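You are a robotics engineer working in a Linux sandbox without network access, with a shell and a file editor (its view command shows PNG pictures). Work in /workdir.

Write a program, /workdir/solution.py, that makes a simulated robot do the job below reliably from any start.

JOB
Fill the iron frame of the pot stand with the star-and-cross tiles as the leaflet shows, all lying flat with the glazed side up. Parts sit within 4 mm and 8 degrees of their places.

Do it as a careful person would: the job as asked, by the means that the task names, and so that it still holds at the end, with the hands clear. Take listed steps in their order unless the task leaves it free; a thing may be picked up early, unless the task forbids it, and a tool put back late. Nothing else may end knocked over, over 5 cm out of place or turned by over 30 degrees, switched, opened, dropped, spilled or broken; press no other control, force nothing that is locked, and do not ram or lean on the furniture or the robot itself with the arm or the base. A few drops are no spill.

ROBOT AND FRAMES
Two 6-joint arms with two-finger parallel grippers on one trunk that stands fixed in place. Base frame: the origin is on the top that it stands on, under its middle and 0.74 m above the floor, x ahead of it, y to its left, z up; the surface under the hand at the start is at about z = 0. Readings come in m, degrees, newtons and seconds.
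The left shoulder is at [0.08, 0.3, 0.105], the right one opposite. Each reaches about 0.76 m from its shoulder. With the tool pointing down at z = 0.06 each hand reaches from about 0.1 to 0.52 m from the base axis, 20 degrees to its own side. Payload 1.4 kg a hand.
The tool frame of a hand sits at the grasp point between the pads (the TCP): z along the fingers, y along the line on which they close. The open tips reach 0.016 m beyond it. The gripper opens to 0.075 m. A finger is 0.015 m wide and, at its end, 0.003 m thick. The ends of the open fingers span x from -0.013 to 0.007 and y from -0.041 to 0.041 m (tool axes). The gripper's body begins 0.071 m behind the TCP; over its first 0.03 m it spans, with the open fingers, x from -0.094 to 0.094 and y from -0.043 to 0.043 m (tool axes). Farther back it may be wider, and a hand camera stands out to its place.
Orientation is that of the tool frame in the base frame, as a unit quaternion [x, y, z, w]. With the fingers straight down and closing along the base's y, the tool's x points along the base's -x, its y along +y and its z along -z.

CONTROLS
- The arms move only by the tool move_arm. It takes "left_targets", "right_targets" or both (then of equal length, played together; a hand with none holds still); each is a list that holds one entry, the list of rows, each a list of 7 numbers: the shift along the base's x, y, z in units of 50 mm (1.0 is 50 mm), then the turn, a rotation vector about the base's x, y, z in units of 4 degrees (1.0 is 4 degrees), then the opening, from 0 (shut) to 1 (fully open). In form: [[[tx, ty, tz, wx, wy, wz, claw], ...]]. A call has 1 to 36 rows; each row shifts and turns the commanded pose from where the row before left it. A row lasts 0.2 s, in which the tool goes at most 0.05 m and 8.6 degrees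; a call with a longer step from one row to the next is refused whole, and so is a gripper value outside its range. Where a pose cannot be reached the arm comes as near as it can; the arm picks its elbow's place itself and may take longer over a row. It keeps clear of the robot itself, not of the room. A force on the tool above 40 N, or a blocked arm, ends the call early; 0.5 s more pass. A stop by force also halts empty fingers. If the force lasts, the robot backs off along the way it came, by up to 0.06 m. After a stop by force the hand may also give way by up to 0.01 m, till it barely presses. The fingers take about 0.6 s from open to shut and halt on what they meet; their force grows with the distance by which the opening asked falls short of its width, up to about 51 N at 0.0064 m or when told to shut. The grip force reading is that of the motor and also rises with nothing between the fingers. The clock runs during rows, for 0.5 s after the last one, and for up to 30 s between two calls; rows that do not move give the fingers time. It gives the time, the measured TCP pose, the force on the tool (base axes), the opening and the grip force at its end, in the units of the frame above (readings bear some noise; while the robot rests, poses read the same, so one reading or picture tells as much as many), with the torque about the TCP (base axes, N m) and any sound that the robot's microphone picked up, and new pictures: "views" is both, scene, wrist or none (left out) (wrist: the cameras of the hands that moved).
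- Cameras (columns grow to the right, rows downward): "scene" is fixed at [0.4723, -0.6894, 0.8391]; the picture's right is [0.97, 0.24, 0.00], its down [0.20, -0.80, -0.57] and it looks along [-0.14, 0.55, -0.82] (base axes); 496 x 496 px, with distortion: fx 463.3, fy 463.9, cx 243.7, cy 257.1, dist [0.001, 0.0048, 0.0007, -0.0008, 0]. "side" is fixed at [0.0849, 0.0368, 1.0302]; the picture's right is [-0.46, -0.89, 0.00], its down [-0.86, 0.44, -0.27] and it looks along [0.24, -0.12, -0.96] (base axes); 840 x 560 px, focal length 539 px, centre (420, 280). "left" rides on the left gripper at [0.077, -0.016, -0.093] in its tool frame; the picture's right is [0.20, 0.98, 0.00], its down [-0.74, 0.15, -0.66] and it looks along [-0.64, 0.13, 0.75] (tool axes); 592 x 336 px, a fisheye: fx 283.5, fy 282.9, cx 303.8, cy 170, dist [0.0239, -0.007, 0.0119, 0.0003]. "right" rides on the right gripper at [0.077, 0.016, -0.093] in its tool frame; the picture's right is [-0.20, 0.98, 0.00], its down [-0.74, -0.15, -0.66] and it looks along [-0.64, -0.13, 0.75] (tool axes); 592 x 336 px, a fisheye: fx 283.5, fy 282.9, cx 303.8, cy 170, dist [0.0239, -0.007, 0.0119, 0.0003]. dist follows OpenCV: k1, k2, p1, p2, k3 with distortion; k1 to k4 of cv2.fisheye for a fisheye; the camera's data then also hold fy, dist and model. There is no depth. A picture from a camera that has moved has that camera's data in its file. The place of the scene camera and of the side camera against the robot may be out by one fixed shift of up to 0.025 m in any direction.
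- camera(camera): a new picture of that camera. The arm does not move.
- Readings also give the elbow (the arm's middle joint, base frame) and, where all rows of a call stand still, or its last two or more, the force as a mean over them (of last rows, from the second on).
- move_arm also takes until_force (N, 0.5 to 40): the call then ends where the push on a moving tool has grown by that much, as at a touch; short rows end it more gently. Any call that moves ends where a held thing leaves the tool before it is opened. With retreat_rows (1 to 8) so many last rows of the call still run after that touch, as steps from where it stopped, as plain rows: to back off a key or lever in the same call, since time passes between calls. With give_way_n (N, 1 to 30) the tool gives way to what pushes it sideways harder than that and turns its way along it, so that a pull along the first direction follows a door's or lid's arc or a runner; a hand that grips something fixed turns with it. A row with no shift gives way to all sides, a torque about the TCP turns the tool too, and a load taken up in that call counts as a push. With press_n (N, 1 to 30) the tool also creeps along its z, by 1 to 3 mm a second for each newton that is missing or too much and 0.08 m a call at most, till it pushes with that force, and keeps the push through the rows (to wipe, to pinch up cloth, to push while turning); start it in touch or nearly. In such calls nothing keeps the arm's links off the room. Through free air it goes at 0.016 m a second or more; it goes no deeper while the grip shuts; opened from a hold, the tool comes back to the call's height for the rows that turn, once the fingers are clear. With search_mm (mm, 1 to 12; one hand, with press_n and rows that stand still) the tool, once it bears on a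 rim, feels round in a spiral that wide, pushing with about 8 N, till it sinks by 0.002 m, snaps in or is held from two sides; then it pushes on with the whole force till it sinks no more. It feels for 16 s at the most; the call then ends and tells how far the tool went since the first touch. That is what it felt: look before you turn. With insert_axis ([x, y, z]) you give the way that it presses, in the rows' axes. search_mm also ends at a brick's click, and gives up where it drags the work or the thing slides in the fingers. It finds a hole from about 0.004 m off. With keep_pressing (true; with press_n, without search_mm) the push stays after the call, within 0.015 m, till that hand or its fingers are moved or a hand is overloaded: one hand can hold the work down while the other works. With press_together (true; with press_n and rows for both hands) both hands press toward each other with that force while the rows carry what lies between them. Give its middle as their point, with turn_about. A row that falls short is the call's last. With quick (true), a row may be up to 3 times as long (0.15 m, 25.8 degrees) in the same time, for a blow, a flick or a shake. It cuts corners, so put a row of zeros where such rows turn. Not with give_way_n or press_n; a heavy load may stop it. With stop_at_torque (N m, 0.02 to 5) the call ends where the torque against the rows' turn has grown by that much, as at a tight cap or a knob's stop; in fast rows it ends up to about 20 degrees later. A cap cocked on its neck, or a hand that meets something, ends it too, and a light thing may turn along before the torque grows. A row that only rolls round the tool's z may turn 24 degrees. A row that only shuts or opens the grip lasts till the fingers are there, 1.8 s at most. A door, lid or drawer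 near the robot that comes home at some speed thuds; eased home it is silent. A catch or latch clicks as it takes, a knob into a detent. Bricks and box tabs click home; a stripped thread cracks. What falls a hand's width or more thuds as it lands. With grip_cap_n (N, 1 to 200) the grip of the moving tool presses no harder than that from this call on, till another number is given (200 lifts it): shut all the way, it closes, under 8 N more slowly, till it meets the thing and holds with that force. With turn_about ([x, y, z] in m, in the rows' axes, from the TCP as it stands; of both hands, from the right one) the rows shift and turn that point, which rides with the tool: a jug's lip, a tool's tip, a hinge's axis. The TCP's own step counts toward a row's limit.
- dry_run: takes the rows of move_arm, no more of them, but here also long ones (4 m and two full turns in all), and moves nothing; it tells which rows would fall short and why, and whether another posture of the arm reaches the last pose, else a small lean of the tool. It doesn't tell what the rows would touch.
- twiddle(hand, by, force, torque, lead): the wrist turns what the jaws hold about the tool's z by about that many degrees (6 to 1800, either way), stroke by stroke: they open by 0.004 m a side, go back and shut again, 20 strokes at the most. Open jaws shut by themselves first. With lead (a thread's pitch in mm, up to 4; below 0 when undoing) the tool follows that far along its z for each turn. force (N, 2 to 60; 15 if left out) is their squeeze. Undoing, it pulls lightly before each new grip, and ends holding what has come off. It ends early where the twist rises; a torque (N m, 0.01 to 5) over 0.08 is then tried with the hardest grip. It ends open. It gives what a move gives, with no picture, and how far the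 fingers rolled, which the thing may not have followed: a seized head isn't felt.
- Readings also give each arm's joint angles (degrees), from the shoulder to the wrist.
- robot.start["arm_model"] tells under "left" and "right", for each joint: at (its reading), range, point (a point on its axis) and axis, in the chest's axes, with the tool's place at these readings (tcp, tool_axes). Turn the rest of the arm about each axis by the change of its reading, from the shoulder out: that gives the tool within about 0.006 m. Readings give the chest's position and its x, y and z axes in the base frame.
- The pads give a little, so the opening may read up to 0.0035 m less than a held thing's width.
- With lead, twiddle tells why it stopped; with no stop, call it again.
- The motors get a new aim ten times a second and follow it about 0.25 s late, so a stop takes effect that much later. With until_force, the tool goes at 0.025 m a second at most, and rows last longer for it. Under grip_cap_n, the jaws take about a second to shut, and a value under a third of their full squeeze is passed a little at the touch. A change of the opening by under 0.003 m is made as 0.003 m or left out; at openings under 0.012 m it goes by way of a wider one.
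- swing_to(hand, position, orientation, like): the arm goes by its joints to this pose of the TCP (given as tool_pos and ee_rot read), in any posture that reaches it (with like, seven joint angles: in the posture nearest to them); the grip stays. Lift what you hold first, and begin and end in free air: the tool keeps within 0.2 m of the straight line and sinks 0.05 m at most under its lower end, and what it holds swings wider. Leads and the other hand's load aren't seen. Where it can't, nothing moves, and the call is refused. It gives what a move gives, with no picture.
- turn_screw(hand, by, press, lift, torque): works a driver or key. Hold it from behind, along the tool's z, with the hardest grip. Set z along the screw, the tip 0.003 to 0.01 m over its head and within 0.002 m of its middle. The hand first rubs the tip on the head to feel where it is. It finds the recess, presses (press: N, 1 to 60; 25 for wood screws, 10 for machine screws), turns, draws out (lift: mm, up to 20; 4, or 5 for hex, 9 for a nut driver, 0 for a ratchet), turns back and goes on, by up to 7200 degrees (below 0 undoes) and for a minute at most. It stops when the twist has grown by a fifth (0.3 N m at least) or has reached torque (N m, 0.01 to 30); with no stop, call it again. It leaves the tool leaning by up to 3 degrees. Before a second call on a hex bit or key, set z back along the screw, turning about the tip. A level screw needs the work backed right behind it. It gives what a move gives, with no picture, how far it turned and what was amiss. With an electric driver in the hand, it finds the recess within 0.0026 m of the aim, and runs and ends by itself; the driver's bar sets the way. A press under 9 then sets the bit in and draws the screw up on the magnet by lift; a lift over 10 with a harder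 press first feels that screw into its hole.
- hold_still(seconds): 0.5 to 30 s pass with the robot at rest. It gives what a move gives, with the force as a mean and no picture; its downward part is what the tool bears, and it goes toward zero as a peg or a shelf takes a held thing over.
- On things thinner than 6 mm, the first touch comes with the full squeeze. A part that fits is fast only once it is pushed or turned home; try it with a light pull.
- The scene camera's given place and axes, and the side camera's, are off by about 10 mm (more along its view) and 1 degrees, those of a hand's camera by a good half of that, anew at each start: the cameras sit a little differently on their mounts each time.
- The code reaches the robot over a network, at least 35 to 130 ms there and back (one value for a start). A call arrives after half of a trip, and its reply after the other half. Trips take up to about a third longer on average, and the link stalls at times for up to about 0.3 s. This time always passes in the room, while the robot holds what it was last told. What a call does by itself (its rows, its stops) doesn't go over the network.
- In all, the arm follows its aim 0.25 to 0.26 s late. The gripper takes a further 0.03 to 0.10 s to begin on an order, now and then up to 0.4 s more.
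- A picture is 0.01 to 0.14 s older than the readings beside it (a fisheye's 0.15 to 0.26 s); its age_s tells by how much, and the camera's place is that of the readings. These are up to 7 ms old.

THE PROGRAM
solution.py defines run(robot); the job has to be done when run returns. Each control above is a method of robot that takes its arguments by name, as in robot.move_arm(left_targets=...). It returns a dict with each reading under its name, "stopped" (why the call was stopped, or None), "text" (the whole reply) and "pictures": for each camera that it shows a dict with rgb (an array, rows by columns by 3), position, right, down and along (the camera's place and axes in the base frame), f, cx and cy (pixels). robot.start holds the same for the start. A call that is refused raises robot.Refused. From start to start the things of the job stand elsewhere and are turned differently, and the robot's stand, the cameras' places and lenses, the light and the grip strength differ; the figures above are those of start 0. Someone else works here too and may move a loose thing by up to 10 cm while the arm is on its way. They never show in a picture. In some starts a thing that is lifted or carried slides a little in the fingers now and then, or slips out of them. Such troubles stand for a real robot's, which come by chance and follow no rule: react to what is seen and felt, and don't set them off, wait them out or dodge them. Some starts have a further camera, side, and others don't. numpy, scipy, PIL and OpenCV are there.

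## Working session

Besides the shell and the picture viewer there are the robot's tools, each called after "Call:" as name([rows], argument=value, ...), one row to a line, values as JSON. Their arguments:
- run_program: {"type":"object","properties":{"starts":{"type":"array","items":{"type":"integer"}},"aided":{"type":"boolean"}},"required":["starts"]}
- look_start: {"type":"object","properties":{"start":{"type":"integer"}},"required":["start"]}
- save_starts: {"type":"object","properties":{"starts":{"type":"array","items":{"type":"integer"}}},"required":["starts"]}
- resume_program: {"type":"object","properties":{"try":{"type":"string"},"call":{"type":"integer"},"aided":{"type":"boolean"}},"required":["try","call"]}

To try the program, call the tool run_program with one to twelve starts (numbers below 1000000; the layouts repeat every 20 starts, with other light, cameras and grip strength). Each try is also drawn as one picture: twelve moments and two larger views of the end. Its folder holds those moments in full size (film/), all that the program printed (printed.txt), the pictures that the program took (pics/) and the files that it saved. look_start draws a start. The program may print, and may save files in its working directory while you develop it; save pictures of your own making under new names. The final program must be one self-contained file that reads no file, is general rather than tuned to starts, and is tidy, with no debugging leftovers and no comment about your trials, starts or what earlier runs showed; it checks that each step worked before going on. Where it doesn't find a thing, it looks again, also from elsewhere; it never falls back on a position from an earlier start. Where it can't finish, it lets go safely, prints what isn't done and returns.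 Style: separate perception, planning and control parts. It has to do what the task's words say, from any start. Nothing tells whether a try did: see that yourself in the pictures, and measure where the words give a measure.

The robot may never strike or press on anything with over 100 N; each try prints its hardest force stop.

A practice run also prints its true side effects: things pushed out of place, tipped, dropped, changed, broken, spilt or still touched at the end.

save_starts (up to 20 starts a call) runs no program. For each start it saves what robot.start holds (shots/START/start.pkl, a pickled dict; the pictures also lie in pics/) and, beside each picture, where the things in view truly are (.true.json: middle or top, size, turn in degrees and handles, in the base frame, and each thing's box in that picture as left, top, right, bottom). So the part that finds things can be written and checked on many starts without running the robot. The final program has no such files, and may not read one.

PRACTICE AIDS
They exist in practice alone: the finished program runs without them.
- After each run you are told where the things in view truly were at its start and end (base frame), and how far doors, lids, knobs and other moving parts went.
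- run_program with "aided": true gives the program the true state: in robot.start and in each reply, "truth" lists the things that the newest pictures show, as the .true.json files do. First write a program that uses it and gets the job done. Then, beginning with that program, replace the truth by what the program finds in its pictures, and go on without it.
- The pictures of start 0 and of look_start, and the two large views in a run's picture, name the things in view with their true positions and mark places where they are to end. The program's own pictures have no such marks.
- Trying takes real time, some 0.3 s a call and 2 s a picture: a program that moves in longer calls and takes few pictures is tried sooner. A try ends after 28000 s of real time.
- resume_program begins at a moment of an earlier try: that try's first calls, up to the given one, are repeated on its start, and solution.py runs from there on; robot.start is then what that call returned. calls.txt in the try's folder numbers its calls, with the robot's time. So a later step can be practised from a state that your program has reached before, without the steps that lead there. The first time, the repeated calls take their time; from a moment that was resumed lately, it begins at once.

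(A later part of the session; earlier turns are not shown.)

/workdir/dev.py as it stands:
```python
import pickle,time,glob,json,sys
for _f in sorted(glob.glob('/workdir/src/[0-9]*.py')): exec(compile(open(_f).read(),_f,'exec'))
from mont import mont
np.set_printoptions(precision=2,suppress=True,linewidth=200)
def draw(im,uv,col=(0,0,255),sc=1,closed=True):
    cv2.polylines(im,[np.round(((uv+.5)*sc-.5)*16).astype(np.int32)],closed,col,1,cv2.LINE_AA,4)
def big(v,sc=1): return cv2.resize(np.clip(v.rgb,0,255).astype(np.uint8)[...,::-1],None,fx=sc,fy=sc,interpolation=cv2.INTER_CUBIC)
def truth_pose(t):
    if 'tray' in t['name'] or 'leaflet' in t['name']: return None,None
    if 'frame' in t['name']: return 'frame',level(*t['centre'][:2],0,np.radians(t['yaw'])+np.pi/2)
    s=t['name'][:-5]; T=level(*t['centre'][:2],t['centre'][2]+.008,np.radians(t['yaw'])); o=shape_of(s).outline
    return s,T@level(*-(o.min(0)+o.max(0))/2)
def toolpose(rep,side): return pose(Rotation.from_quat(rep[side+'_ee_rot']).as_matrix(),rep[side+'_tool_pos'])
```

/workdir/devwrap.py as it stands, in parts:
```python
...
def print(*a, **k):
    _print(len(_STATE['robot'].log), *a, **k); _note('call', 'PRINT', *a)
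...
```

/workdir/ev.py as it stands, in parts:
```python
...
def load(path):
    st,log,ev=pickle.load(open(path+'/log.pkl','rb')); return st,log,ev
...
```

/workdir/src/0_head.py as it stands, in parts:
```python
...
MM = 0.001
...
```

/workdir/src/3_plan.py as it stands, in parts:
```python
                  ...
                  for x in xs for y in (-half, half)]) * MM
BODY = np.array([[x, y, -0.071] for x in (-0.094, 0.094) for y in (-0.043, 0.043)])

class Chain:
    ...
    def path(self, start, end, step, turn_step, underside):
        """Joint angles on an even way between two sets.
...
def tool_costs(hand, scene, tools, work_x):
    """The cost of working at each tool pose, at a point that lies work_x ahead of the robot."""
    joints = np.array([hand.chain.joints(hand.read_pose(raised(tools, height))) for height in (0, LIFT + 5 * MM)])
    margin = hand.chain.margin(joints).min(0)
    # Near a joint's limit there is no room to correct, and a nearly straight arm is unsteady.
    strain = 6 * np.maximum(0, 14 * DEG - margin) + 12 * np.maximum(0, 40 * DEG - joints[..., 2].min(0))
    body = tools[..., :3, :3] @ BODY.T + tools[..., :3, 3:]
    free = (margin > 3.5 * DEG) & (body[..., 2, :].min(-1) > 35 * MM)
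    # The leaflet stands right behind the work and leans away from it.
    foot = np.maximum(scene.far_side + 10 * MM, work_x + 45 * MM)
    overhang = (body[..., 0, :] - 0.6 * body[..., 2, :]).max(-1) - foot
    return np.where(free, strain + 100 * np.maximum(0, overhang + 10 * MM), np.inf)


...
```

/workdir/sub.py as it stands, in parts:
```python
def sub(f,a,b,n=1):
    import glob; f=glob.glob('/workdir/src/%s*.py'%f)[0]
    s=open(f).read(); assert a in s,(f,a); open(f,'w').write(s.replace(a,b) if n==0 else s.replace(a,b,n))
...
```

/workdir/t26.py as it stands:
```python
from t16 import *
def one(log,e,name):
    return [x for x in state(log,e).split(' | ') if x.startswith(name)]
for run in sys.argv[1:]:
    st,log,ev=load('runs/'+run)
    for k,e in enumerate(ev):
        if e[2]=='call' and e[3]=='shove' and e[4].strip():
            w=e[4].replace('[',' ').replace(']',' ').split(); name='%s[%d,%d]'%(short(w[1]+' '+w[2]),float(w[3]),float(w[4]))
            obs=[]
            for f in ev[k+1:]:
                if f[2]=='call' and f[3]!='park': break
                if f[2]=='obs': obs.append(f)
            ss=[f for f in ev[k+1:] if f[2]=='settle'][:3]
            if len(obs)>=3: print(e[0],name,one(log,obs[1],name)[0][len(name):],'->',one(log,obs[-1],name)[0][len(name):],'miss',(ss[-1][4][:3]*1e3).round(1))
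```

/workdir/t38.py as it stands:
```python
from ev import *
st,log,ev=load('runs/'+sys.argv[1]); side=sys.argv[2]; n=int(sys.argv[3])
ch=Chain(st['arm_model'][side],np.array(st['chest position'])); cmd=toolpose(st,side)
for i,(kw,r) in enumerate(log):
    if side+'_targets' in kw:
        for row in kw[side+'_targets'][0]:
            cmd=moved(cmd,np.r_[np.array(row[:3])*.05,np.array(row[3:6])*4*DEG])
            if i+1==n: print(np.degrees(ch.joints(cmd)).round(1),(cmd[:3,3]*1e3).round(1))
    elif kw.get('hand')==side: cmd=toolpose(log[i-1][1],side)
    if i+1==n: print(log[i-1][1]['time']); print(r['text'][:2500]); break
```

```bash
cd /workdir && python ev.py 013_start0 870 945 2>&1 | cut -c1-220 | tail -70; python t38.py 013_start0 right 927 | cut -c1-400 | tail -40
```

```text
872   see_frame r [ 403.8 -144.1   31. ] err [ 0.9 -0.9  2.2] bst0.96/1.0 ted0.93/1.0 ted0.96/0.7 cst0.96/1.0 bst0.95/1.0 yco0.92/1.0 ted0.94/0.8 ted0.93/1.0 frame1.00/0.5 
876   see_frame r [ 408.6 -150.8   61.5] err [ 0.1 -0.9  2.1] bst0.97/0.9 cst0.97/1.0 cst0.96/0.9 ted0.93/0.7 bst0.96/0.9 ted0.94/0.9 ted0.89/0.6 ted0.93/1.0 yco0.94/1.0 frame0.99/0.7 
876 1295s == pick  right teal cross lean24 cost2.8
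878   see r [368.9 128.6  62.7] err [ 0.1 -0.9  2.1]  
878 1301s == PRINT Setback: the teal cross tile is not where it was.
878 1301s == regroup 
879 1302s == search  
879 1302s == park 
882   search l [362.4 115.2 123.4] err [ 0.9  2.1 -1.8] tcr0.98/1.0 
882 1315s == park 
885   see_frame r [ 435.3 -163.1   63.1] err [ 0.8 -0.9  2.4] ted0.93/1.0 cst0.96/0.8 bst0.97/0.8 ted0.88/1.0 ted0.90/1.0 yco0.89/0.5 bst0.97/0.6 cst0.95/0.9 frame0.99/0.5 
885 1330s == park 
888   see l [363.1 117.5 125.8] err [ 1.   2.  -1.7] tcr0.98/1.0 
888 1342s == plan_relay teal cross   right teal cross lean24 cost3.1
890   plan_relay l [272.9  60.2 121.7] err [-0.1  2.  -1.6] tcr0.98/1.0 
891 1346s == pick  left teal cross lean0 cost2.5
893   see l [394.9 118.2  65.8] err [ 0.5  2.2 -1.9] tcr0.98/1.0 
895   arrive l [394.7 117.   43.2] err [ 0.4  2.3 -2.1] tcr0.97/1.0 
902   arrive l [390.2 116.5  29.4] err [ 0.1  2.5 -2.5] tcr0.95/1.0 
906   arrive l [390.5 115.1  32.3] err [ 0.3  2.4 -2.6] tcr0.94/1.0 
909   pick l [390.  115.4  59.1] err [ 0.3  2.4 -2.6] tcr*0.94/0.9 load [19.4  0.3 10.6] w19.2
909 1368s == set_down 
912   set_down l [137.3 -77.   60.5] err [ 0.3  2.4 -2.6] tcr*0.93/0.9 load [19.3  0.3 10.9] w19.2
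914 1382s == let_go 
919   see l [137.3 -74.2  62.8] err [ 0.5  2.4 -1.2] tcr0.97/1.0 
919 1388s == park 
923   see_frame r [ 434.3 -162.    63.9] err [ 1.  -1.   2.5] cst0.96/0.8 ted0.92/1.0 bst0.97/0.8 ted0.87/1.0 ted0.89/1.0 bst0.97/0.6 yco0.92/0.5 cst0.95/0.9 frame1.00/0.6 
923 1403s == pick  right teal cross lean0 cost0.0
925   see r [138.6 -73.4  62.5] err [ 1.1 -0.5  2.8] tcr0.97/1.0 
927 1413s == PRINT Setback: the arm fell short.
927 1413s == regroup 
931   see_frame r [ 431.6 -166.7   61.6] err [ 0.8 -0.8  2.4] bst0.96/0.8 ted0.91/1.0 cst0.96/0.8 ted0.84/1.0 ted0.89/1.0 cst0.94/0.9 bst0.97/0.6 yco0.93/0.5 frame0.99/0.5 
931 1422s == pick  right teal cross lean0 cost0.0
933   see r [124.5 -67.1  58.4] err [ 0.9 -0.5  2.9] tcr0.97/1.0 
935 1432s == PRINT Setback: the arm fell short.
935 1432s == regroup 
939   see_frame r [ 429.6 -167.2   61.4] err [ 0.6 -1.   2.5] bst0.97/0.8 cst0.96/0.8 ted0.91/1.0 ted0.83/1.0 ted0.88/1.0 cst0.94/0.9 bst0.97/0.7 yco0.88/0.5 frame1.00/0.5 
939 1442s == pick  right teal cross lean0 cost0.0
941   see r [160.5 -64.8  58.9] err [ 1.4 -1.3  2.7] tcr0.96/1.0 
1412.3
time: 1413.1
left_tool_pos: [0.2991, 0.44, 0.1251]
left_ee_rot: [-0.259, 0.966, -0.017, -0.007]
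left_ft_force: [3.3, 1.5, 1.7]
left_ft_torque: [0.03, -0.02, -0.01]
left_gripper_width: 0.0747
left_grip_force: 0.1
left_joint angles: [-31.2, 11.9, 0.0, 91.7, 77.8, 88.4, -1.2]
left_elbow: [0.1241, 0.3378, 0.363]
right_tool_pos: [0.1233, -0.0693, 0.0415]
right_ee_rot: [1.0, 0.004, -0.011, -0.019]
right_ft_force: [0.3, -0.5, -0.5]
right_ft_torque: [0.03, 0.02, -0.01]
right_gripper_width: 0.075
right_grip_force: 0.1
right_joint angles: [84.2, -7.6, 0.0, 130.9, 54.7, 88.6, -96.2]
right_elbow: [0.058, -0.3148, 0.3671]
chest position: [-0.0, -0.0, 0.105]
chest axes: [[1.0, 0.0, 0.0], [0.0, 1.0, 0.0], [0.0, 0.0, 1.0]]
```

```bash
cd /workdir && cat t38.py; ls runs 2>/dev/null | head -3; ls; for c in 925 926 927; do python t38.py 013_start0 right $c | cut -c1-600 | grep -v '^left_\|chest' | head -24; echo ----; done
```

```text
from ev import *
st,log,ev=load('runs/'+sys.argv[1]); side=sys.argv[2]; n=int(sys.argv[3])
ch=Chain(st['arm_model'][side],np.array(st['chest position'])); cmd=toolpose(st,side)
for i,(kw,r) in enumerate(log):
    if side+'_targets' in kw:
        for row in kw[side+'_targets'][0]:
            cmd=moved(cmd,np.r_[np.array(row[:3])*.05,np.array(row[3:6])*4*DEG])
            if i+1==n: print(np.degrees(ch.joints(cmd)).round(1),(cmd[:3,3]*1e3).round(1))
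    elif kw.get('hand')==side: cmd=toolpose(log[i-1][1],side)
    if i+1==n: print(log[i-1][1]['time']); print(r['text'][:2500]); break
002_start1
003_start1
004_start14
an1.py
an2.py
build.sh
dev.py
devwrap.py
ds.py
e1.py
e2.py
e3.py
e4.py
e5.py
e6.py
ed.py
ev.py
exp
fing.py
fing2.py
mkset.py
mkset2.py
mont.py
pics
rep.py
runs
set
set2
shots
solution.py
src
src_bak1
src_bak2
src_bak3
src_bak4
src_bak5
start0
sub.py
t1.py
t10.py
t11.py
t12.py
t13.py
t14.py
t15.py
t16.py
t17.py
t18.py
t19.py
t2.py
t20.py
t21.py
t22.py
t23.py
t24.py
t25.py
t26.py
t27.py
t28.py
t29.py
t3.py
t30.py
t31.pkl
t31.py
t32.py
t33.pkl
t33.py
t34.py
t35.py
t36.py
t37.py
t38.py
t39.py
t4.py
t40.py
t41.py
t42.pkl
t42.py
t43.py
t44.py
t45.py
t46.py
t47.py
t48.py
t5.py
t6.py
t7.py
t8.py
t9.py
tab.py
v
[ 81.  -10.9 115.7  71.8  -0.8 -99.7] [137.2 -73.9  59.6]
1409.8
time: 1410.6
right_tool_pos: [0.1386, -0.0734, 0.0614]
right_ee_rot: [1.0, 0.001, -0.009, -0.025]
right_ft_force: [1.5, 2.6, -0.2]
right_mean force: [1.6, 2.94, 0.89]
right_ft_torque: [-0.01, 0.01, -0.04]
right_gripper_width: 0.075
right_grip_force: 0.1
right_joint angles: [80.3, -10.2, 0.0, 128.3, 59.1, 88.6, -99.8]
right_elbow: [0.0548, -0.3259, 0.365]
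right joints allow a turn about the tool's z of: [230.0, -10.0]
----
[ 81.6  -8.5 115.9  71.1  -1.1 -98.1] [134.  -74.6  49.4]
[ 82.7  -7.8 116.5  70.   -0.9 -97.1] [130.5 -73.3  44.7]
[ 83.7  -7.3 117.1  68.9  -0.7 -96.2] [127.1 -72.   40.6]
[ 84.8  -6.8 117.7  67.7  -0.5 -95.3] [123.6 -70.9  36.5]
[ 85.8  -6.3 118.3  66.6  -0.3 -94.4] [120.  -69.9  32.4]
[ 85.8  -6.3 118.3  66.6  -0.3 -94.4] [120.  -69.9  32.4]
1410.6
time: 1412.3
right_tool_pos: [0.1235, -0.0694, 0.042]
right_ee_rot: [1.0, 0.004, -0.011, -0.019]
right_ft_force: [0.4, -0.9, 2.1]
right_ft_torque: [-0.07, 0.05, 0.04]
right_gripper_width: 0.075
right_grip_force: 0.0
right_joint angles: [84.2, -7.7, 0.0, 130.9, 54.8, 88.6, -96.3]
right_elbow: [0.058, -0.3148, 0.3671]
right hand out of reach, approached as far as the arm can: row 5 (row 5: the arm would meet the robot's body; short by 0.003 m and 0.0 degrees)
right joints allow a turn about the tool's z of: [230.0, -20.0]
----
1412.3
time: 1413.1
right_tool_pos: [0.1233, -0.0693, 0.0415]
right_ee_rot: [1.0, 0.004, -0.011, -0.019]
right_ft_force: [0.3, -0.5, -0.5]
right_ft_torque: [0.03, 0.02, -0.01]
right_gripper_width: 0.075
right_grip_force: 0.1
right_joint angles: [84.2, -7.6, 0.0, 130.9, 54.7, 88.6, -96.2]
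right_elbow: [0.058, -0.3148, 0.3671]
----
```

```bash
cd /workdir && sed -n 1,40p ev.py && cat > t49.py <<'E'
from ev import *
import glob,os
rows=[]
for d in sorted(glob.glob('runs/01[0-3]_start*')):
    if not os.path.exists(d+'/log.pkl'): continue
    st,log,ev=load(d)
    best=(9,)
    for i,(kw,r) in enumerate(log):
        for side in ('left','right'):
            if side+'_targets' in kw:
                T=toolpose(r,side)
                loc=inv(T)@np.array([0,0,T[2,3]+0.07,1])
                dist=np.hypot(max(abs(loc[0])-0.094,0),max(abs(loc[1])-0.043,0))
                if 'would meet' in r['text'] or 'out of reach' in r['text']:
                    print(d,i+1,side,(T[:3,3]*1e3).round(),round(dist*1e3),[l for l in r['text'].split('\n') if 'out of reach' in l][0][60:200])
                elif dist<best[0]: best=(dist,i+1,side,(T[:3,3]*1e3).round())
    print(d,'closest',best)
E
python t49.py
```

```text
from dev import *
def load(path):
    st,log,ev=pickle.load(open(path+'/log.pkl','rb')); return st,log,ev
def pic(log,i):
    side,p=list(log[i][1]['pictures'].items())[0]; return side,dict(p,rgb=cv2.imdecode(p['rgb'],1))
def overlay(log,e,sc=1):
    o=e[3]; side,p=pic(log,e[0]-1); v=View(p,o['tool']@o['mount']); im=big(v,sc)
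    for s,T,pl,fl,seen in o['tiles']:
        if norm(T[:3,3]-v.camera[:3,3])<.4: draw(im,v.pixels(T,at_height(shape_of(s).outline)),(0,255,0) if seen else (0,0,255),sc)
    if o['held']: draw(im,v.pixels(o['tool']@o['load'],at_height(shape_of(o['held']).outline)),(255,0,255) if any(s[4] for s in o['seen']) else (0,0,255),sc)
    if o['frame'] is not None: draw(im,v.pixels(o['frame'],at_height(along_border(np.array([[1,1],[-1,1],[-1,-1],[1,-1]])*FRAME_OUTER,12),FRAME_RIM)),(0,255,0) if any(s[0]=='frame' for s in o['seen']) else (0,0,255),sc)
    cv2.putText(im,str(e[0]),(4,16),0,.55,(0,0,255),2); return im
def short(s): return s if s=='frame' else s[0]+s.split()[1][:2]
def show(path,a=0,b=1e9,settle=False):
    st,log,ev=load(path)
    for e in ev:
        if not a<=e[0]<=b: continue
        if e[2]=='call': print(e[0],'%.0fs'%e[1],'==',*e[3:])
        elif e[2]=='settle':
            if settle: print(e[0],'   settle',e[3],(e[4]*[1e3,1e3,1e3,57,57,57]).round(1))
        else:
            o=e[3]; print(e[0],' ',o['caller'],o['side'][0],(o['tool'][:3,3]*1e3).round(1),'err',(o['error']*[1e3,57,57]).round(1),' '.join('%s%s%.2f/%.1f'%(short(s[0]),'*'*s[4],s[2],s[3]) for s in o['seen']),
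              '' if o['load'] is None else 'load %s w%.1f'%((o['load'][:3,3]*1e3).round(1),log[e[0]-1][1][o['side']+'_gripper_width']*1e3))
    for i,(kw,r) in enumerate(log):
        if r['stopped'] and a<=i<=b: print(i+1,'stopped',r['stopped'])
def sheet(path,idx,cols=3,sc=1,raw=False):
    st,log,ev=load(path); ims=[(big(View(pic(log,e[0]-1)[1],np.eye(4)),sc) if raw else overlay(log,e,sc))[:int(290*sc)] for e in ev if e[2]=='obs' and e[0] in idx]; cv2.imwrite('v/a.png',mont(ims,cols))
if __name__=='__main__':
    p='runs/'+sys.argv[1]
    if sys.argv[2:3]==['pic']: sheet(p,[int(x) for x in sys.argv[3].split(',')],*[int(x) for x in sys.argv[4:]])
    else: show(p,*[int(x) for x in sys.argv[2:]])
runs/010_start0 closest (np.float64(0.1780658205512421), 567, 'right', array([ 182., -125.,  128.]))
runs/010_start10 closest (np.float64(0.1422321874425858), 585, 'right', array([234.,  53.,  61.]))
runs/010_start9 closest (np.float64(0.161016559153563), 649, 'right', array([258., -15.,  63.]))
runs/011_start12 closest (np.float64(0.04617016895462136), 631, 'left', array([143., -69.,  30.]))
runs/011_start13 closest (np.float64(0.17677787985469795), 7, 'left', array([180., 128., 127.]))
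runs/011_start15 closest (np.float64(0.0667025357193959), 807, 'left', array([160., -42.,  69.]))
runs/011_start16 closest (np.float64(0.09982776476198509), 476, 'right', array([188., -73.,  25.]))
runs/011_start17 closest (np.float64(0.0992163222334768), 681, 'right', array([201., -14.,  61.]))
runs/012_start0 closest (np.float64(0.13403304663402396), 228, 'right', array([216.,  77., 126.]))
runs/012_start13 closest (np.float64(0.17289268060124266), 562, 'right', array([263.,  46.,  30.]))
runs/012_start18 closest (np.float64(0.1323624958389804), 227, 'right', array([218.,  66., 124.]))
runs/012_start19 closest (np.float64(0.08262627064284789), 761, 'left', array([166., -76.,  22.]))
runs/012_start21 closest (np.float64(0.17546107092635604), 634, 'right', array([260.,  18.,  61.]))
runs/012_start22 closest (np.float64(0.15240071358167742), 804, 'right', array([227.,  40.,  57.]))
runs/012_start23 closest (np.float64(0.04240804684736124), 667, 'right', array([116., -76.,  24.]))
runs/012_start24 closest (np.float64(0.09786837290206882), 712, 'right', array([190., -65.,  61.]))
runs/012_start25 closest (np.float64(0.15854563582050177), 566, 'left', array([255.,  17.,  36.]))
runs/012_start26 closest (np.float64(0.17590101834622174), 8, 'left', array([180., 127., 126.]))
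runs/012_start27 closest (np.float64(0.09518546524782028), 644, 'left', array([184., -78.,  30.]))
runs/012_start9 closest (np.float64(0.16231327874047854), 634, 'right', array([260., -14.,  60.]))
runs/013_start0 926 right [124. -69.  42.] 43 ow 5 (row 5: the arm would meet the robot's body; short by 0.003 m and 0.0 degrees)
runs/013_start0 934 right [121. -68.  46.] 40 ow 2 (row 2: the arm would meet the robot's body; short by 0.008 m and 0.0 degrees)
runs/013_start0 closest (np.float64(0.03924064272526171), 937, 'right', array([122., -66.,  63.]))
runs/013_start18 closest (np.float64(0.09521592547925106), 506, 'right', array([187., -63.,  27.]))
runs/013_start28 closest (np.float64(0.13967635776209864), 516, 'right', array([222.,  78., 127.]))
runs/013_start29 closest (np.float64(0.16493900585116758), 506, 'right', array([260., -10.,  33.]))
runs/013_start30 closest (np.float64(0.09837973105096744), 631, 'left', array([178., -95.,  57.]))
runs/013_start31 closest (np.float64(0.12654775697068643), 495, 'right', array([219.,  17.,  62.]))
runs/013_start32 closest (np.float64(0.16616521647455704), 574, 'right', array([268.,   0.,  66.]))
runs/013_start33 closest (np.float64(0.17663653284259284), 7, 'left', array([180., 128., 128.]))
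runs/013_start34 closest (np.float64(0.11874054340375004), 393, 'right', array([199.,  86., 130.]))
runs/013_start35 closest (np.float64(0.07168074560538694), 747, 'left', array([161., -56.,  69.]))
```

View /workdir/start0/pics/000_scene.png

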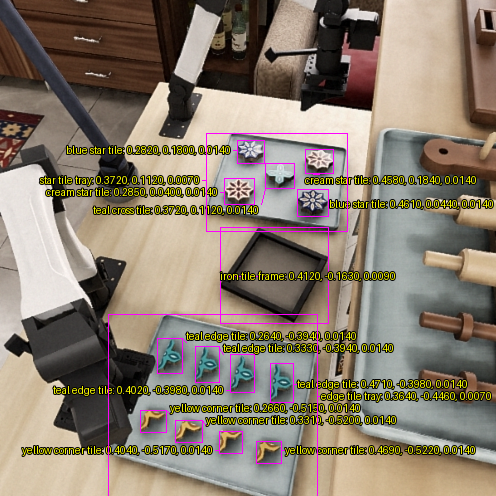

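```bash
cd /workdir && python ev.py 013_start18 770 800 2>&1 | cut -c1-200; for c in 779 780; do python t38.py 013_start18 right $c | cut -c1-600 | grep -v '^left_\|chest' | head -34; echo ----; done; python ev.py 013_start28 850 885 2>&1 | cut -c1-200
```

```text
771   arrive l [327.7 106.1  29.7] err [-2.2 -2.8  1.4] tcr0.96/1.0 
775   arrive l [325.6 108.2  30.5] err [-2.  -2.7  1.3] tcr0.96/1.0 
778   pick l [326.  108.4  57.7] err [-2.  -2.7  1.3] tcr*0.95/0.9 load [20.1  0.3 15.1] w19.2
778 1203s == lay 
780 1208s == PRINT Setback: the arm did not get where it was sent.
780 1208s == regroup 
781 1209s == lay 
783   see_frame l [ 353.6 -134.2   53.1] err [-11.6  -3.4   2. ] ted0.96/0.4 bst0.97/0.6 cst0.97/0.5 ted0.91/1.0 ted0.95/1.0 bst0.95/1.0 yco0.94/0.9 cst0.96/0.7 yco0.57/0.4 frame0.84/0.5 tcr*0.91/0.9 
789   see_frame l [ 352.1 -139.6   47.7] err [-11.7  -3.3   1.9] ted0.96/0.4 bst0.97/0.7 cst0.97/0.5 ted0.94/1.0 ted0.94/1.0 bst0.95/0.9 yco0.59/0.4 yco0.93/0.9 cst0.96/0.7 frame0.99/0.5 tcr*0.89/0.9 
794   see_frame l [ 350.7 -139.4   48.7] err [-12.5  -3.3   2. ] ted0.97/0.4 bst0.97/0.6 cst0.97/0.5 ted0.92/1.0 ted0.94/1.0 yco0.93/1.0 bst0.95/0.9 cst0.96/0.7 frame0.99/0.5 tcr*0.89/0.9 load [20.2  
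799   see_frame l [ 350.7 -138.6   49.6] err [-12.6  -3.3   2. ] bst0.97/0.6 ted0.97/0.4 cst0.97/0.5 ted0.92/1.0 ted0.95/1.0 yco0.93/1.0 cst0.96/0.7 bst0.95/1.0 frame1.00/0.5 tcr*0.89/0.9 load [20.2  
1203.2
time: 1206.8
right_tool_pos: [0.2988, -0.4414, 0.1254]
right_ee_rot: [0.259, 0.966, -0.005, 0.01]
right_ft_force: [2.7, -1.2, 0.0]
right_ft_torque: [-0.06, 0.0, -0.01]
right_gripper_width: 0.0746
right_grip_force: 0.1
right_joint angles: [-30.4, 9.6, 0.0, 93.9, 75.3, 90.2, -0.5]
right_elbow: [0.1149, -0.3318, 0.3651]
left joints allow a turn about the tool's z of: [10.0, -40.0]
----
1206.8
time: 1207.7
right_tool_pos: [0.2987, -0.4414, 0.1254]
right_ee_rot: [0.259, 0.966, -0.005, 0.01]
right_ft_force: [2.2, -1.4, 1.5]
right_ft_torque: [-0.04, 0.01, -0.03]
right_gripper_width: 0.0746
right_grip_force: 0.0
right_joint angles: [-30.4, 9.5, 0.0, 93.9, 75.3, 90.2, -0.5]
right_elbow: [0.1149, -0.3318, 0.3651]
----
852   see_frame r [ 428.5 -219.2   61.7] err [ 0.8 -2.2  3.1] bst0.98/0.9 cst0.97/1.0 ted0.95/0.9 cst0.96/0.8 ted0.92/1.0 bst0.97/0.9 ted0.95/0.9 yco0.94/0.9 frame0.97/0.6 
852 1192s == correct yellow corner
852 1192s == look_over yellow corner
854   see_frame r [ 494.2 -245.4   62.6] err [-0.3 -1.7  3.4] yco0.97/1.0 bst0.97/0.9 ted0.91/1.0 ted0.95/1.0 cst0.93/0.8 cst0.97/1.0 yco0.88/1.0 yco0.79/1.0 frame0.88/0.7 
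854 1196s == pick  right teal cross lean8 cost0.3
856   see r [348.6  51.3  62.1] err [-3.2 -2.7  3.5] tcr0.97/1.0 
861   arrive r [343.8  67.5  44.1] err [-3.4 -3.   3.5] tcr0.95/1.0 
866 1214s == PRINT Setback: the fingers do not get down beside the teal cross tile.
866 1214s == regroup 
870   see_frame r [ 439.6 -211.4   63.9] err [-0.1 -2.6  3.7] bst0.96/0.8 cst0.97/0.8 ted0.93/1.0 ted0.87/1.0 ted0.96/1.0 bst0.97/0.6 cst0.96/0.9 yco0.93/0.3 yco0.86/0.5 frame0.98/0.5 
870 1221s == pick  right teal cross lean8 cost0.3
872   see r [340.1  70.1  59.4] err [-3.3 -2.9  3.7] tcr0.96/1.0 
875   arrive r [345.1  68.   44.3] err [-3.3 -3.1  3.5] tcr0.95/1.0 
881   arrive r [341.   66.2  29.7] err [-4.1 -3.3  3.4] tcr0.92/0.9 
884   pick r [340.1  64.7  56. ] err [-4.1 -3.3  3.4] tcr*0.93/0.9 load [19.3  0.   5.4] w19.2
884 1240s == lay 
```

```bash
cd /workdir && for c in 779 780; do python t38.py 013_start18 left $c | cut -c1-600 | grep -v '^right_\|chest' | head -44; echo ----; done; for c in 861 862 863 864 865 866; do python t38.py 013_start28 right $c | cut -c1-200 | grep '^\[\|right_tool_pos\|right_ft_force\|right_gripper\|angles' | grep -v left; echo ----; done; python ev.py 013_start28 pic 861,875 2 1
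```

```text
[-48.   31.4  68.2  90.4 -14.1  37.8] [332.   97.3  69.2]
[-48.9  33.3  66.8  90.  -14.9  41.2] [337.2  89.7  63.1]
[-50.5  35.1  63.2  90.4 -15.4  46.9] [345.2  71.8  65.9]
[-52.1  36.8  59.7  90.7 -15.9  52.5] [352.1  53.1  68.3]
[-53.8  38.6  56.2  90.8 -16.4  58.2] [357.9  33.7  70.2]
[-55.4  40.5  52.9  90.9 -16.9  63.8] [362.5  13.6  71.5]
[-57.   42.4  49.6  90.3 -17.4  69.5] [366.7  -8.6  71.9]
[-58.6  44.2  46.5  89.1 -18.   75.2] [370.2 -32.6  71.6]
[-60.2  46.1  43.6  88.7 -18.5  80.8] [370.5 -54.1  70.9]
[-61.9  48.   40.9  88.  -19.   86.5] [369.4 -75.8  69.5]
[-63.5  49.8  38.4  87.2 -19.5  92.1] [366.7 -97.6  67.4]
[-65.1  51.7  36.   86.3 -20.   97.8] [ 362.5 -119.3   65.4]
[-66.7  53.5  33.6  85.5 -20.5 103.5] [ 356.7 -140.9   63.6]
[-66.7  53.5  33.6  85.5 -20.5 103.5] [ 356.7 -140.9   63.6]
1203.2
time: 1206.8
left_tool_pos: [0.3514, -0.133, 0.0592]
left_ee_rot: [0.979, 0.094, 0.183, 0.005]
left_ft_force: [-1.6, 7.2, -1.8]
left_ft_torque: [-0.02, 0.09, 0.06]
left_gripper_width: 0.0192
left_grip_force: 49.9
left_joint angles: [66.7, 50.3, 0.0, 53.8, 68.6, 109.8, -103.5]
left_elbow: [0.148, 0.0949, 0.274]
left joints allow a turn about the tool's z of: [10.0, -40.0]
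----
1206.8
time: 1207.7
left_tool_pos: [0.3518, -0.1332, 0.0594]
left_ee_rot: [0.979, 0.092, 0.183, 0.005]
left_ft_force: [-1.9, 4.1, -1.0]
left_ft_torque: [-0.03, 0.01, -0.01]
left_gripper_width: 0.0192
left_grip_force: 50.0
left_joint angles: [66.7, 50.2, 0.0, 53.9, 68.6, 109.8, -103.9]
left_elbow: [0.148, 0.0949, 0.274]
----
[49.2 45.3 47.1 81.4  3.9 50.4] [342.1  61.3  36. ]
right_tool_pos: [0.3438, 0.0675, 0.0475]
right_ft_force: [1.0, -0.2, 2.5]
right_gripper_width: 0.0747
right_joint angles: [49.4, 43.9, 0.0, 60.8, 66.7, 93.4, 50.6]
----
[49.2 45.3 47.1 81.4  3.9 50.4] [342.1  61.3  36. ]
[49.2 45.3 47.1 81.4  3.9 50.4] [342.1  61.3  36. ]
right_tool_pos: [0.3419, 0.0652, 0.0437]
right_ft_force: [-2.6, -4.1, -0.2]
right_gripper_width: 0.0357
right_joint angles: [49.4, 44.3, 0.0, 60.9, 67.3, 93.4, 50.7]
----
[49.2 44.9 47.8 79.9  3.2 49.3] [343.1  64.5  36.5]
[49.2 44.5 48.5 78.9  2.6 48.5] [342.5  66.3  36.8]
[49.3 44.1 49.3 77.9  2.3 48.2] [342.6  67.9  37. ]
[49.3 44.1 49.3 77.9  2.3 48.2] [342.6  67.9  37. ]
right_tool_pos: [0.344, 0.0677, 0.0367]
right_ft_force: [2.7, 1.7, 1.0]
right_gripper_width: 0.0357
right_joint angles: [49.4, 44.4, 0.0, 62.4, 64.7, 93.3, 49.5]
----
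[49.3 44.1 49.7 77.6  2.  50.4] [341.3  69.6  35.1]
[49.3 44.1 49.7 77.6  2.  50.4] [341.3  69.6  35.1]
right_tool_pos: [0.3428, 0.0697, 0.0364]
right_ft_force: [1.5, 2.3, 1.2]
right_gripper_width: 0.0357
right_joint angles: [49.4, 44.4, 0.0, 62.6, 64.5, 92.6, 50.2]
----
[49.3 44.1 50.  77.6  3.5 48.4] [343.9  64.3  33. ]
[49.3 44.1 50.  77.6  3.5 48.4] [343.9  64.3  33. ]
right_tool_pos: [0.3414, 0.0669, 0.0314]
right_ft_force: [2.9, 3.5, 0.0]
right_gripper_width: 0.0357
right_joint angles: [49.4, 44.4, 0.0, 63.7, 64.0, 92.8, 49.6]
----
[49.3 44.1 47.3 79.3  3.6 50.3] [347.1  68.9  45.1]
[49.3 44.1 47.3 79.3  3.6 50.3] [347.1  68.9  45.1]
right_tool_pos: [0.345, 0.0702, 0.0386]
right_ft_force: [-2.5, -3.2, -1.9]
right_gripper_width: 0.0357
right_joint angles: [49.4, 44.3, 0.0, 62.2, 64.5, 93.1, 50.0]
----
```

```bash
cd /workdir && cat sub.py build.sh devwrap.py rep.py && python - <<'E'
from sub import *
sub('3','''    # The leaflet stands right behind the work and leans away from it.
''','''    off_trunk = np.abs((body.mean(-1)[..., :2, None] * tools[..., :2, :2]).sum(-2)) - np.abs(BODY[0, :2])
    strain += 100 * np.maximum(0, TRUNK - norm(np.maximum(off_trunk, 0), axis=-1))
    # The leaflet stands right behind the work and leans away from it.
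''')
sub('3','''BODY = np.array([[x''','''TRUNK = 80 * MM             # how far the gripper's body had better stay from the robot's axis
BODY = np.array([[x''')
E
./build.sh; python t26.py 013_start33 | head -30
```

```text
def sub(f,a,b,n=1):
    import glob; f=glob.glob('/workdir/src/%s*.py'%f)[0]
    s=open(f).read(); assert a in s,(f,a); open(f,'w').write(s.replace(a,b) if n==0 else s.replace(a,b,n))
def between(f,a,b,new):
    import glob; f=glob.glob('/workdir/src/%s*.py'%f)[0]
    s=open(f).read(); i=s.index(a); j=s.index(b,i); open(f,'w').write(s[:i]+new+s[j:])
#!/bin/bash
cd /workdir; cat src/[0-9]*.py > solution.py; [ "$1" = final ] || cat devwrap.py >> solution.py; python -c "import ast;ast.parse(open('solution.py').read())"; wc -l solution.py


# ---- development logging ----
import pickle, time, traceback, sys
_run = run
MOST_SETBACKS = 12
class _Robot:
    def __init__(s, r): s.r = r; s.start = r.start; s.Refused = r.Refused; s.log = []; s.t = 0; s.npic = 0
    def swing_to(s, **kw): return s.move_arm('swing_to', **kw)
    def move_arm(s, name='move_arm', **kw):
        if len(s.log) > 1300: raise RuntimeError('too many calls')
        rep = getattr(s.r, name)(**kw); s.t = rep['time']; _STATE['truth'] = rep.get('truth') or _STATE.get('truth')
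        keep = dict(rep); keep['pictures'] = {k: dict(p, rgb=cv2.imencode('.png', p['rgb'])[1]) for k, p in rep.get('pictures', {}).items()}
        s.log.append((kw, keep)); return rep
_STATE = {'events': []}
def _note(*a):
    r = _STATE['robot']; _STATE['events'].append((len(r.log), r.t) + a)
def _wrap(cls, name, after=None):
    f = getattr(cls, name)
    def g(self, *a, **k):
        if after is None:
            _note('call', name, ' '.join(str(getattr(x, 'side', '')) + (' %s %s lean%.0f cost%.1f' % (x.hand.side, x.tile.sort, np.degrees(np.arccos(-x.grip.tool[2, 2])), x.cost) if isinstance(x, Move) else ' %s %s %s' % (x.hand.side, x.tile.sort, np.sign(x.tile.place[:2, 3].round(3))) if isinstance(x, Shove) else getattr(x, 'sort', '') if isinstance(x, Tile) else '') for x in a))
        out = f(self, *a, **k)
        if after: after(self, out, *a)
        return out
    setattr(cls, name, g)
def _obs(sc, seen, hand, *a):
    _note('obs', dict(side=hand.side, tool=hand.tool, mount=hand.mount, error=hand.error.copy(), frame=sc.frame, load=hand.load if hand.held else None,
        held=hand.held.sort if hand.held else None, lag=hand.lag.copy(), room=_STATE.get('room'), caller=sys._getframe(2).f_code.co_name,
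        tiles=[(t.sort, sc.pose_of(t), t.place, t.flat, t in seen) for t in sc.tiles],
        seen=[(t if t == 'frame' else t.sort, s.T, s.quality, s.seen, t is hand.held) for t, s in seen.items()]))
def _settle(h, ok, T, tol, *a): _note('settle', ok, h.miss(T)[0])
for _n in ('survey', 'search', 'pick', 'lay', 'set_down', 'let_go', 'plan_relay', 'park', 'tamp', 'withdraw', 'inspect', 'correct', 'regroup', 'shove', 'look_over'):
    if hasattr(Job, _n): _wrap(Job, _n)
_wrap(Scene, 'observe', _obs); _wrap(Scene, 'discover', _obs); _wrap(Hand, 'settle', _settle)
_entry = entry_pose
def entry_pose(*a):
    out = _entry(*a); _STATE['room'] = out[1]; return out
_print = print
def print(*a, **k):
    _print(len(_STATE['robot'].log), *a, **k); _note('call', 'PRINT', *a)
def run(robot):
    r = _STATE['robot'] = _Robot(robot)
    try: _run(r)
    except Exception: traceback.print_exc(file=sys.stdout)
    finally:
        pickle.dump((robot.start, r.log, _STATE['events']), open('log.pkl', 'wb')); print('calls', len(r.log), 'time', r.t)
from ev import *
def report(p):
    st,log,ev=load(p); out=[]
    last=None
    for kw,r in log:
        if r.get('truth') and any('frame' in t['name'] for t in r['truth']) and (last is None or sum('tile' in t['name'] for t in r['truth'])>=14 or sum('tile' in t['name'] for t in last)<14): last=r['truth']
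    s=''
    if last:
        tr=[(truth_pose(t),t) for t in last]; F=[T for (k,T),t in tr if k=='frame'][0]; F=F@level(yaw=-round(yaw_of(F)/(np.pi/2))*np.pi/2); e=[]
        for (k,T),t in tr:
            if k in LEAFLET:
                m=min((misplacement(shape_of(k),inv(F)@T,pl) for pl in LEAFLET[k]),key=lambda m:norm(m[0])); e.append((norm(m[0])*1e3,abs(m[1])*57.3,t['tilt']))
        e=np.array(e); s='ok%d worst %s'%(((e<(4,8,3)).all(1)).sum(),e.max(0).round(1)) if len(e) else ''
    # rooms at the last look before each let_go
    rooms=[]; tries=[]; n=0; slips=[]; prev=None
    for e in ev:
        if e[2]=='obs':
            o=e[3]; n+=1
            if o['load'] is not None and prev is not None:
                d=untwist(inv(prev)@o['load'])
                if norm(d[:3])>.002 or norm(d[3:])>.05: slips.append('%d:%s(%.0fmm,%.0f)'%(e[0],short(o['held']),norm(d[:3])*1e3,norm(d[3:])*57))
            prev=o['load']
        elif e[2]=='call' and e[3]=='lay': n=0
        elif e[2]=='call' and e[3]=='let_go' and o.get('room') is not None and o['held']: rooms.append('%.1f/%d'%(o['room']*1e3,n))
    calls=[e[3] for e in ev if e[2]=='call']
    print(p[5:],'%ds'%log[-1][1]['time'],len(log),s,{k:calls.count(k) for k in ('search','set_down','correct','tamp','shove') if k in calls},'slips',slips)
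    if '-r' in sys.argv: print('    ',' '.join(rooms))
    for l in open(p+'/printed.txt').read().splitlines():
        if 'calls' not in l and 'All tiles' not in l: print('    ',l[:160])
for a in sys.argv[1:]:
    if a[0]!='-':
        for p in sorted(glob.glob('runs/%s*'%a)): report(p)
2217 solution.py
104 yco[1,-1]  -0.8 2.8 0.1(-0.6 2.3 0) ->  0.8 -0.8 -0.2(0.6 -1.7 0) miss [ 0.1 -2.4 -2.1]
160 yco[-1,1]  0.1 -2.9 0.8(0.6 -2.3 0) ->  -1.0 0.5 -0.1(-0.5 0.7 0) miss [ 0.3 -0.1  0.4]
212 yco[1,1]  -0.6 -3.1 -0.1(-0.1 -3.6 -1) ->  1.2 0.7 -0.0(1.7 0.6 0) miss [1.4 1.4 0.3]
386 ted[0,1]  2.6 -1.1 1.5(3.0 -1.0 1) ->  0.4 0.8 0.2(1.1 0.9 0) miss [ 0.5 -0.4  0.8]
520 ted[1,0]  -0.6 3.1 -0.9(-0.2 1.8 -1) ->  0.6 0.6 -0.2(0.9 -0.2 -1) miss [-1.1 -0.9  0.3]
542 bst[1,-1]  -0.9 1.4 -0.3(-1.4 1.0 -1) ->  0.7 -0.6 -0.0(0.7 -1.0 0) miss [ 0.1 -0.8 -1. ]
561 ted[0,1]  0.5 0.7 0.1(1.1 0.9 0) ->  1.4 0.6 0.1(2.1 1.0 0) miss [ 0.4  0.4 -0.4]
581 ted[0,1]  1.4 0.7 0.1(2.1 1.0 0) ->  -1.4 0.2 -0.5(-0.8 -0.1 -1) miss [1.4 0.7 0.9]
597 ted[0,-1]  -2.5 0.3 0.9(-3.1 -0.0 0) ->  2.0 -1.0 -0.1(1.9 -0.8 0) miss [-1.  -0.7 -0.2]
613 yco[-1,-1]  -0.9 0.5 -0.2(-0.7 0.5 0) ->  -1.0 -0.6 -0.2(-0.7 -0.5 0) miss [-0.3 -0.2 -0.6]
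703 ted[1,0]  0.5 0.4 -0.2(0.9 -0.2 -1) ->  0.6 -2.2 -0.1(1.0 -3.2 -1) miss [-1.   0.7 -0.4]
764 cst[1,1]  -2.3 -2.8 0.1(-1.1 -3.8 0) ->  0.4 0.6 -0.3(1.8 0.3 -1) miss [ 1.   0.8 -2.5]
```

```bash
cd /workdir && ls runs/013_start33 runs/013_start33/film; ls runs | tail -5; du -sh runs; df -h . | tail -1; cat shots/3/pics/*scene*.true.json | head -c 1500
```

```text
runs/013_start33:
calls.txt
film
film.png
log.pkl
pics
printed.txt
solution.py

runs/013_start33/film:
00_0s.png
01_47s.png
02_105s.png
03_152s.png
04_212s.png
05_330s.png
06_454s.png
07_688s.png
08_804s.png
09_947s.png
10_1168s.png
11_1333s.png
013_start31
013_start32
013_start33
013_start34
013_start35
6.5G	runs
/dev/vda        252G  9.0G   73G  12% /
{"time_s": 0.0, "things": [{"name": "iron tile frame", "centre": [0.405, -0.176, 0.009], "size": [0.169, 0.169, 0.018], "yaw": -90.0, "tilt": 0, "foot_top_z": [0.0, 0.018], "box": [220, 226, 322, 295]}, {"name": "teal edge tile", "centre": [0.273, -0.451, 0.014], "size": [0.069, 0.035, 0.016], "yaw": -94.0, "tilt": 0, "foot_top_z": [0.006, 0.022]}, {"name": "yellow corner tile", "centre": [0.344, -0.574, 0.014], "size": [0.034, 0.034, 0.016], "yaw": -96.0, "tilt": 0, "foot_top_z": [0.006, 0.022], "box": [317, 424, 338, 452]}, {"name": "cream star tile", "centre": [0.456, 0.137, 0.014], "size": [0.07, 0.07, 0.016], "yaw": -94.0, "tilt": 0, "foot_top_z": [0.006, 0.022], "box": [226, 166, 252, 186]}, {"name": "teal edge tile", "centre": [0.342, -0.449, 0.014], "size": [0.069, 0.035, 0.016], "yaw": -87.0, "tilt": 0, "foot_top_z": [0.006, 0.022]}, {"name": "yellow corner tile", "centre": [0.416, -0.57, 0.014], "size": [0.034, 0.034, 0.016], "yaw": -81.0, "tilt": 0, "foot_top_z": [0.006, 0.022], "box": [355, 406, 371, 436]}, {"name": "yellow corner tile", "centre":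 [0.482, -0.573, 0.014], "size": [0.034, 0.034, 0.016], "yaw": -90.0, "tilt": 0, "foot_top_z": [0.006, 0.022], "box": [389, 394, 409, 422]}, {"name": "teal edge tile", "centre": [0.411, -0.451, 0.014], "size": [0.069, 0.035, 0.016], "yaw": -92.0, "tilt": 0, "foot_top_z": [0.006, 0.022], "box": [315, 348, 341, 382]}, {"name": "blue star tile", "centre": [0.45, -0.003, 0.014], "size": [0.07, 0.07, 0.016], "yaw": -87.0, "til
```

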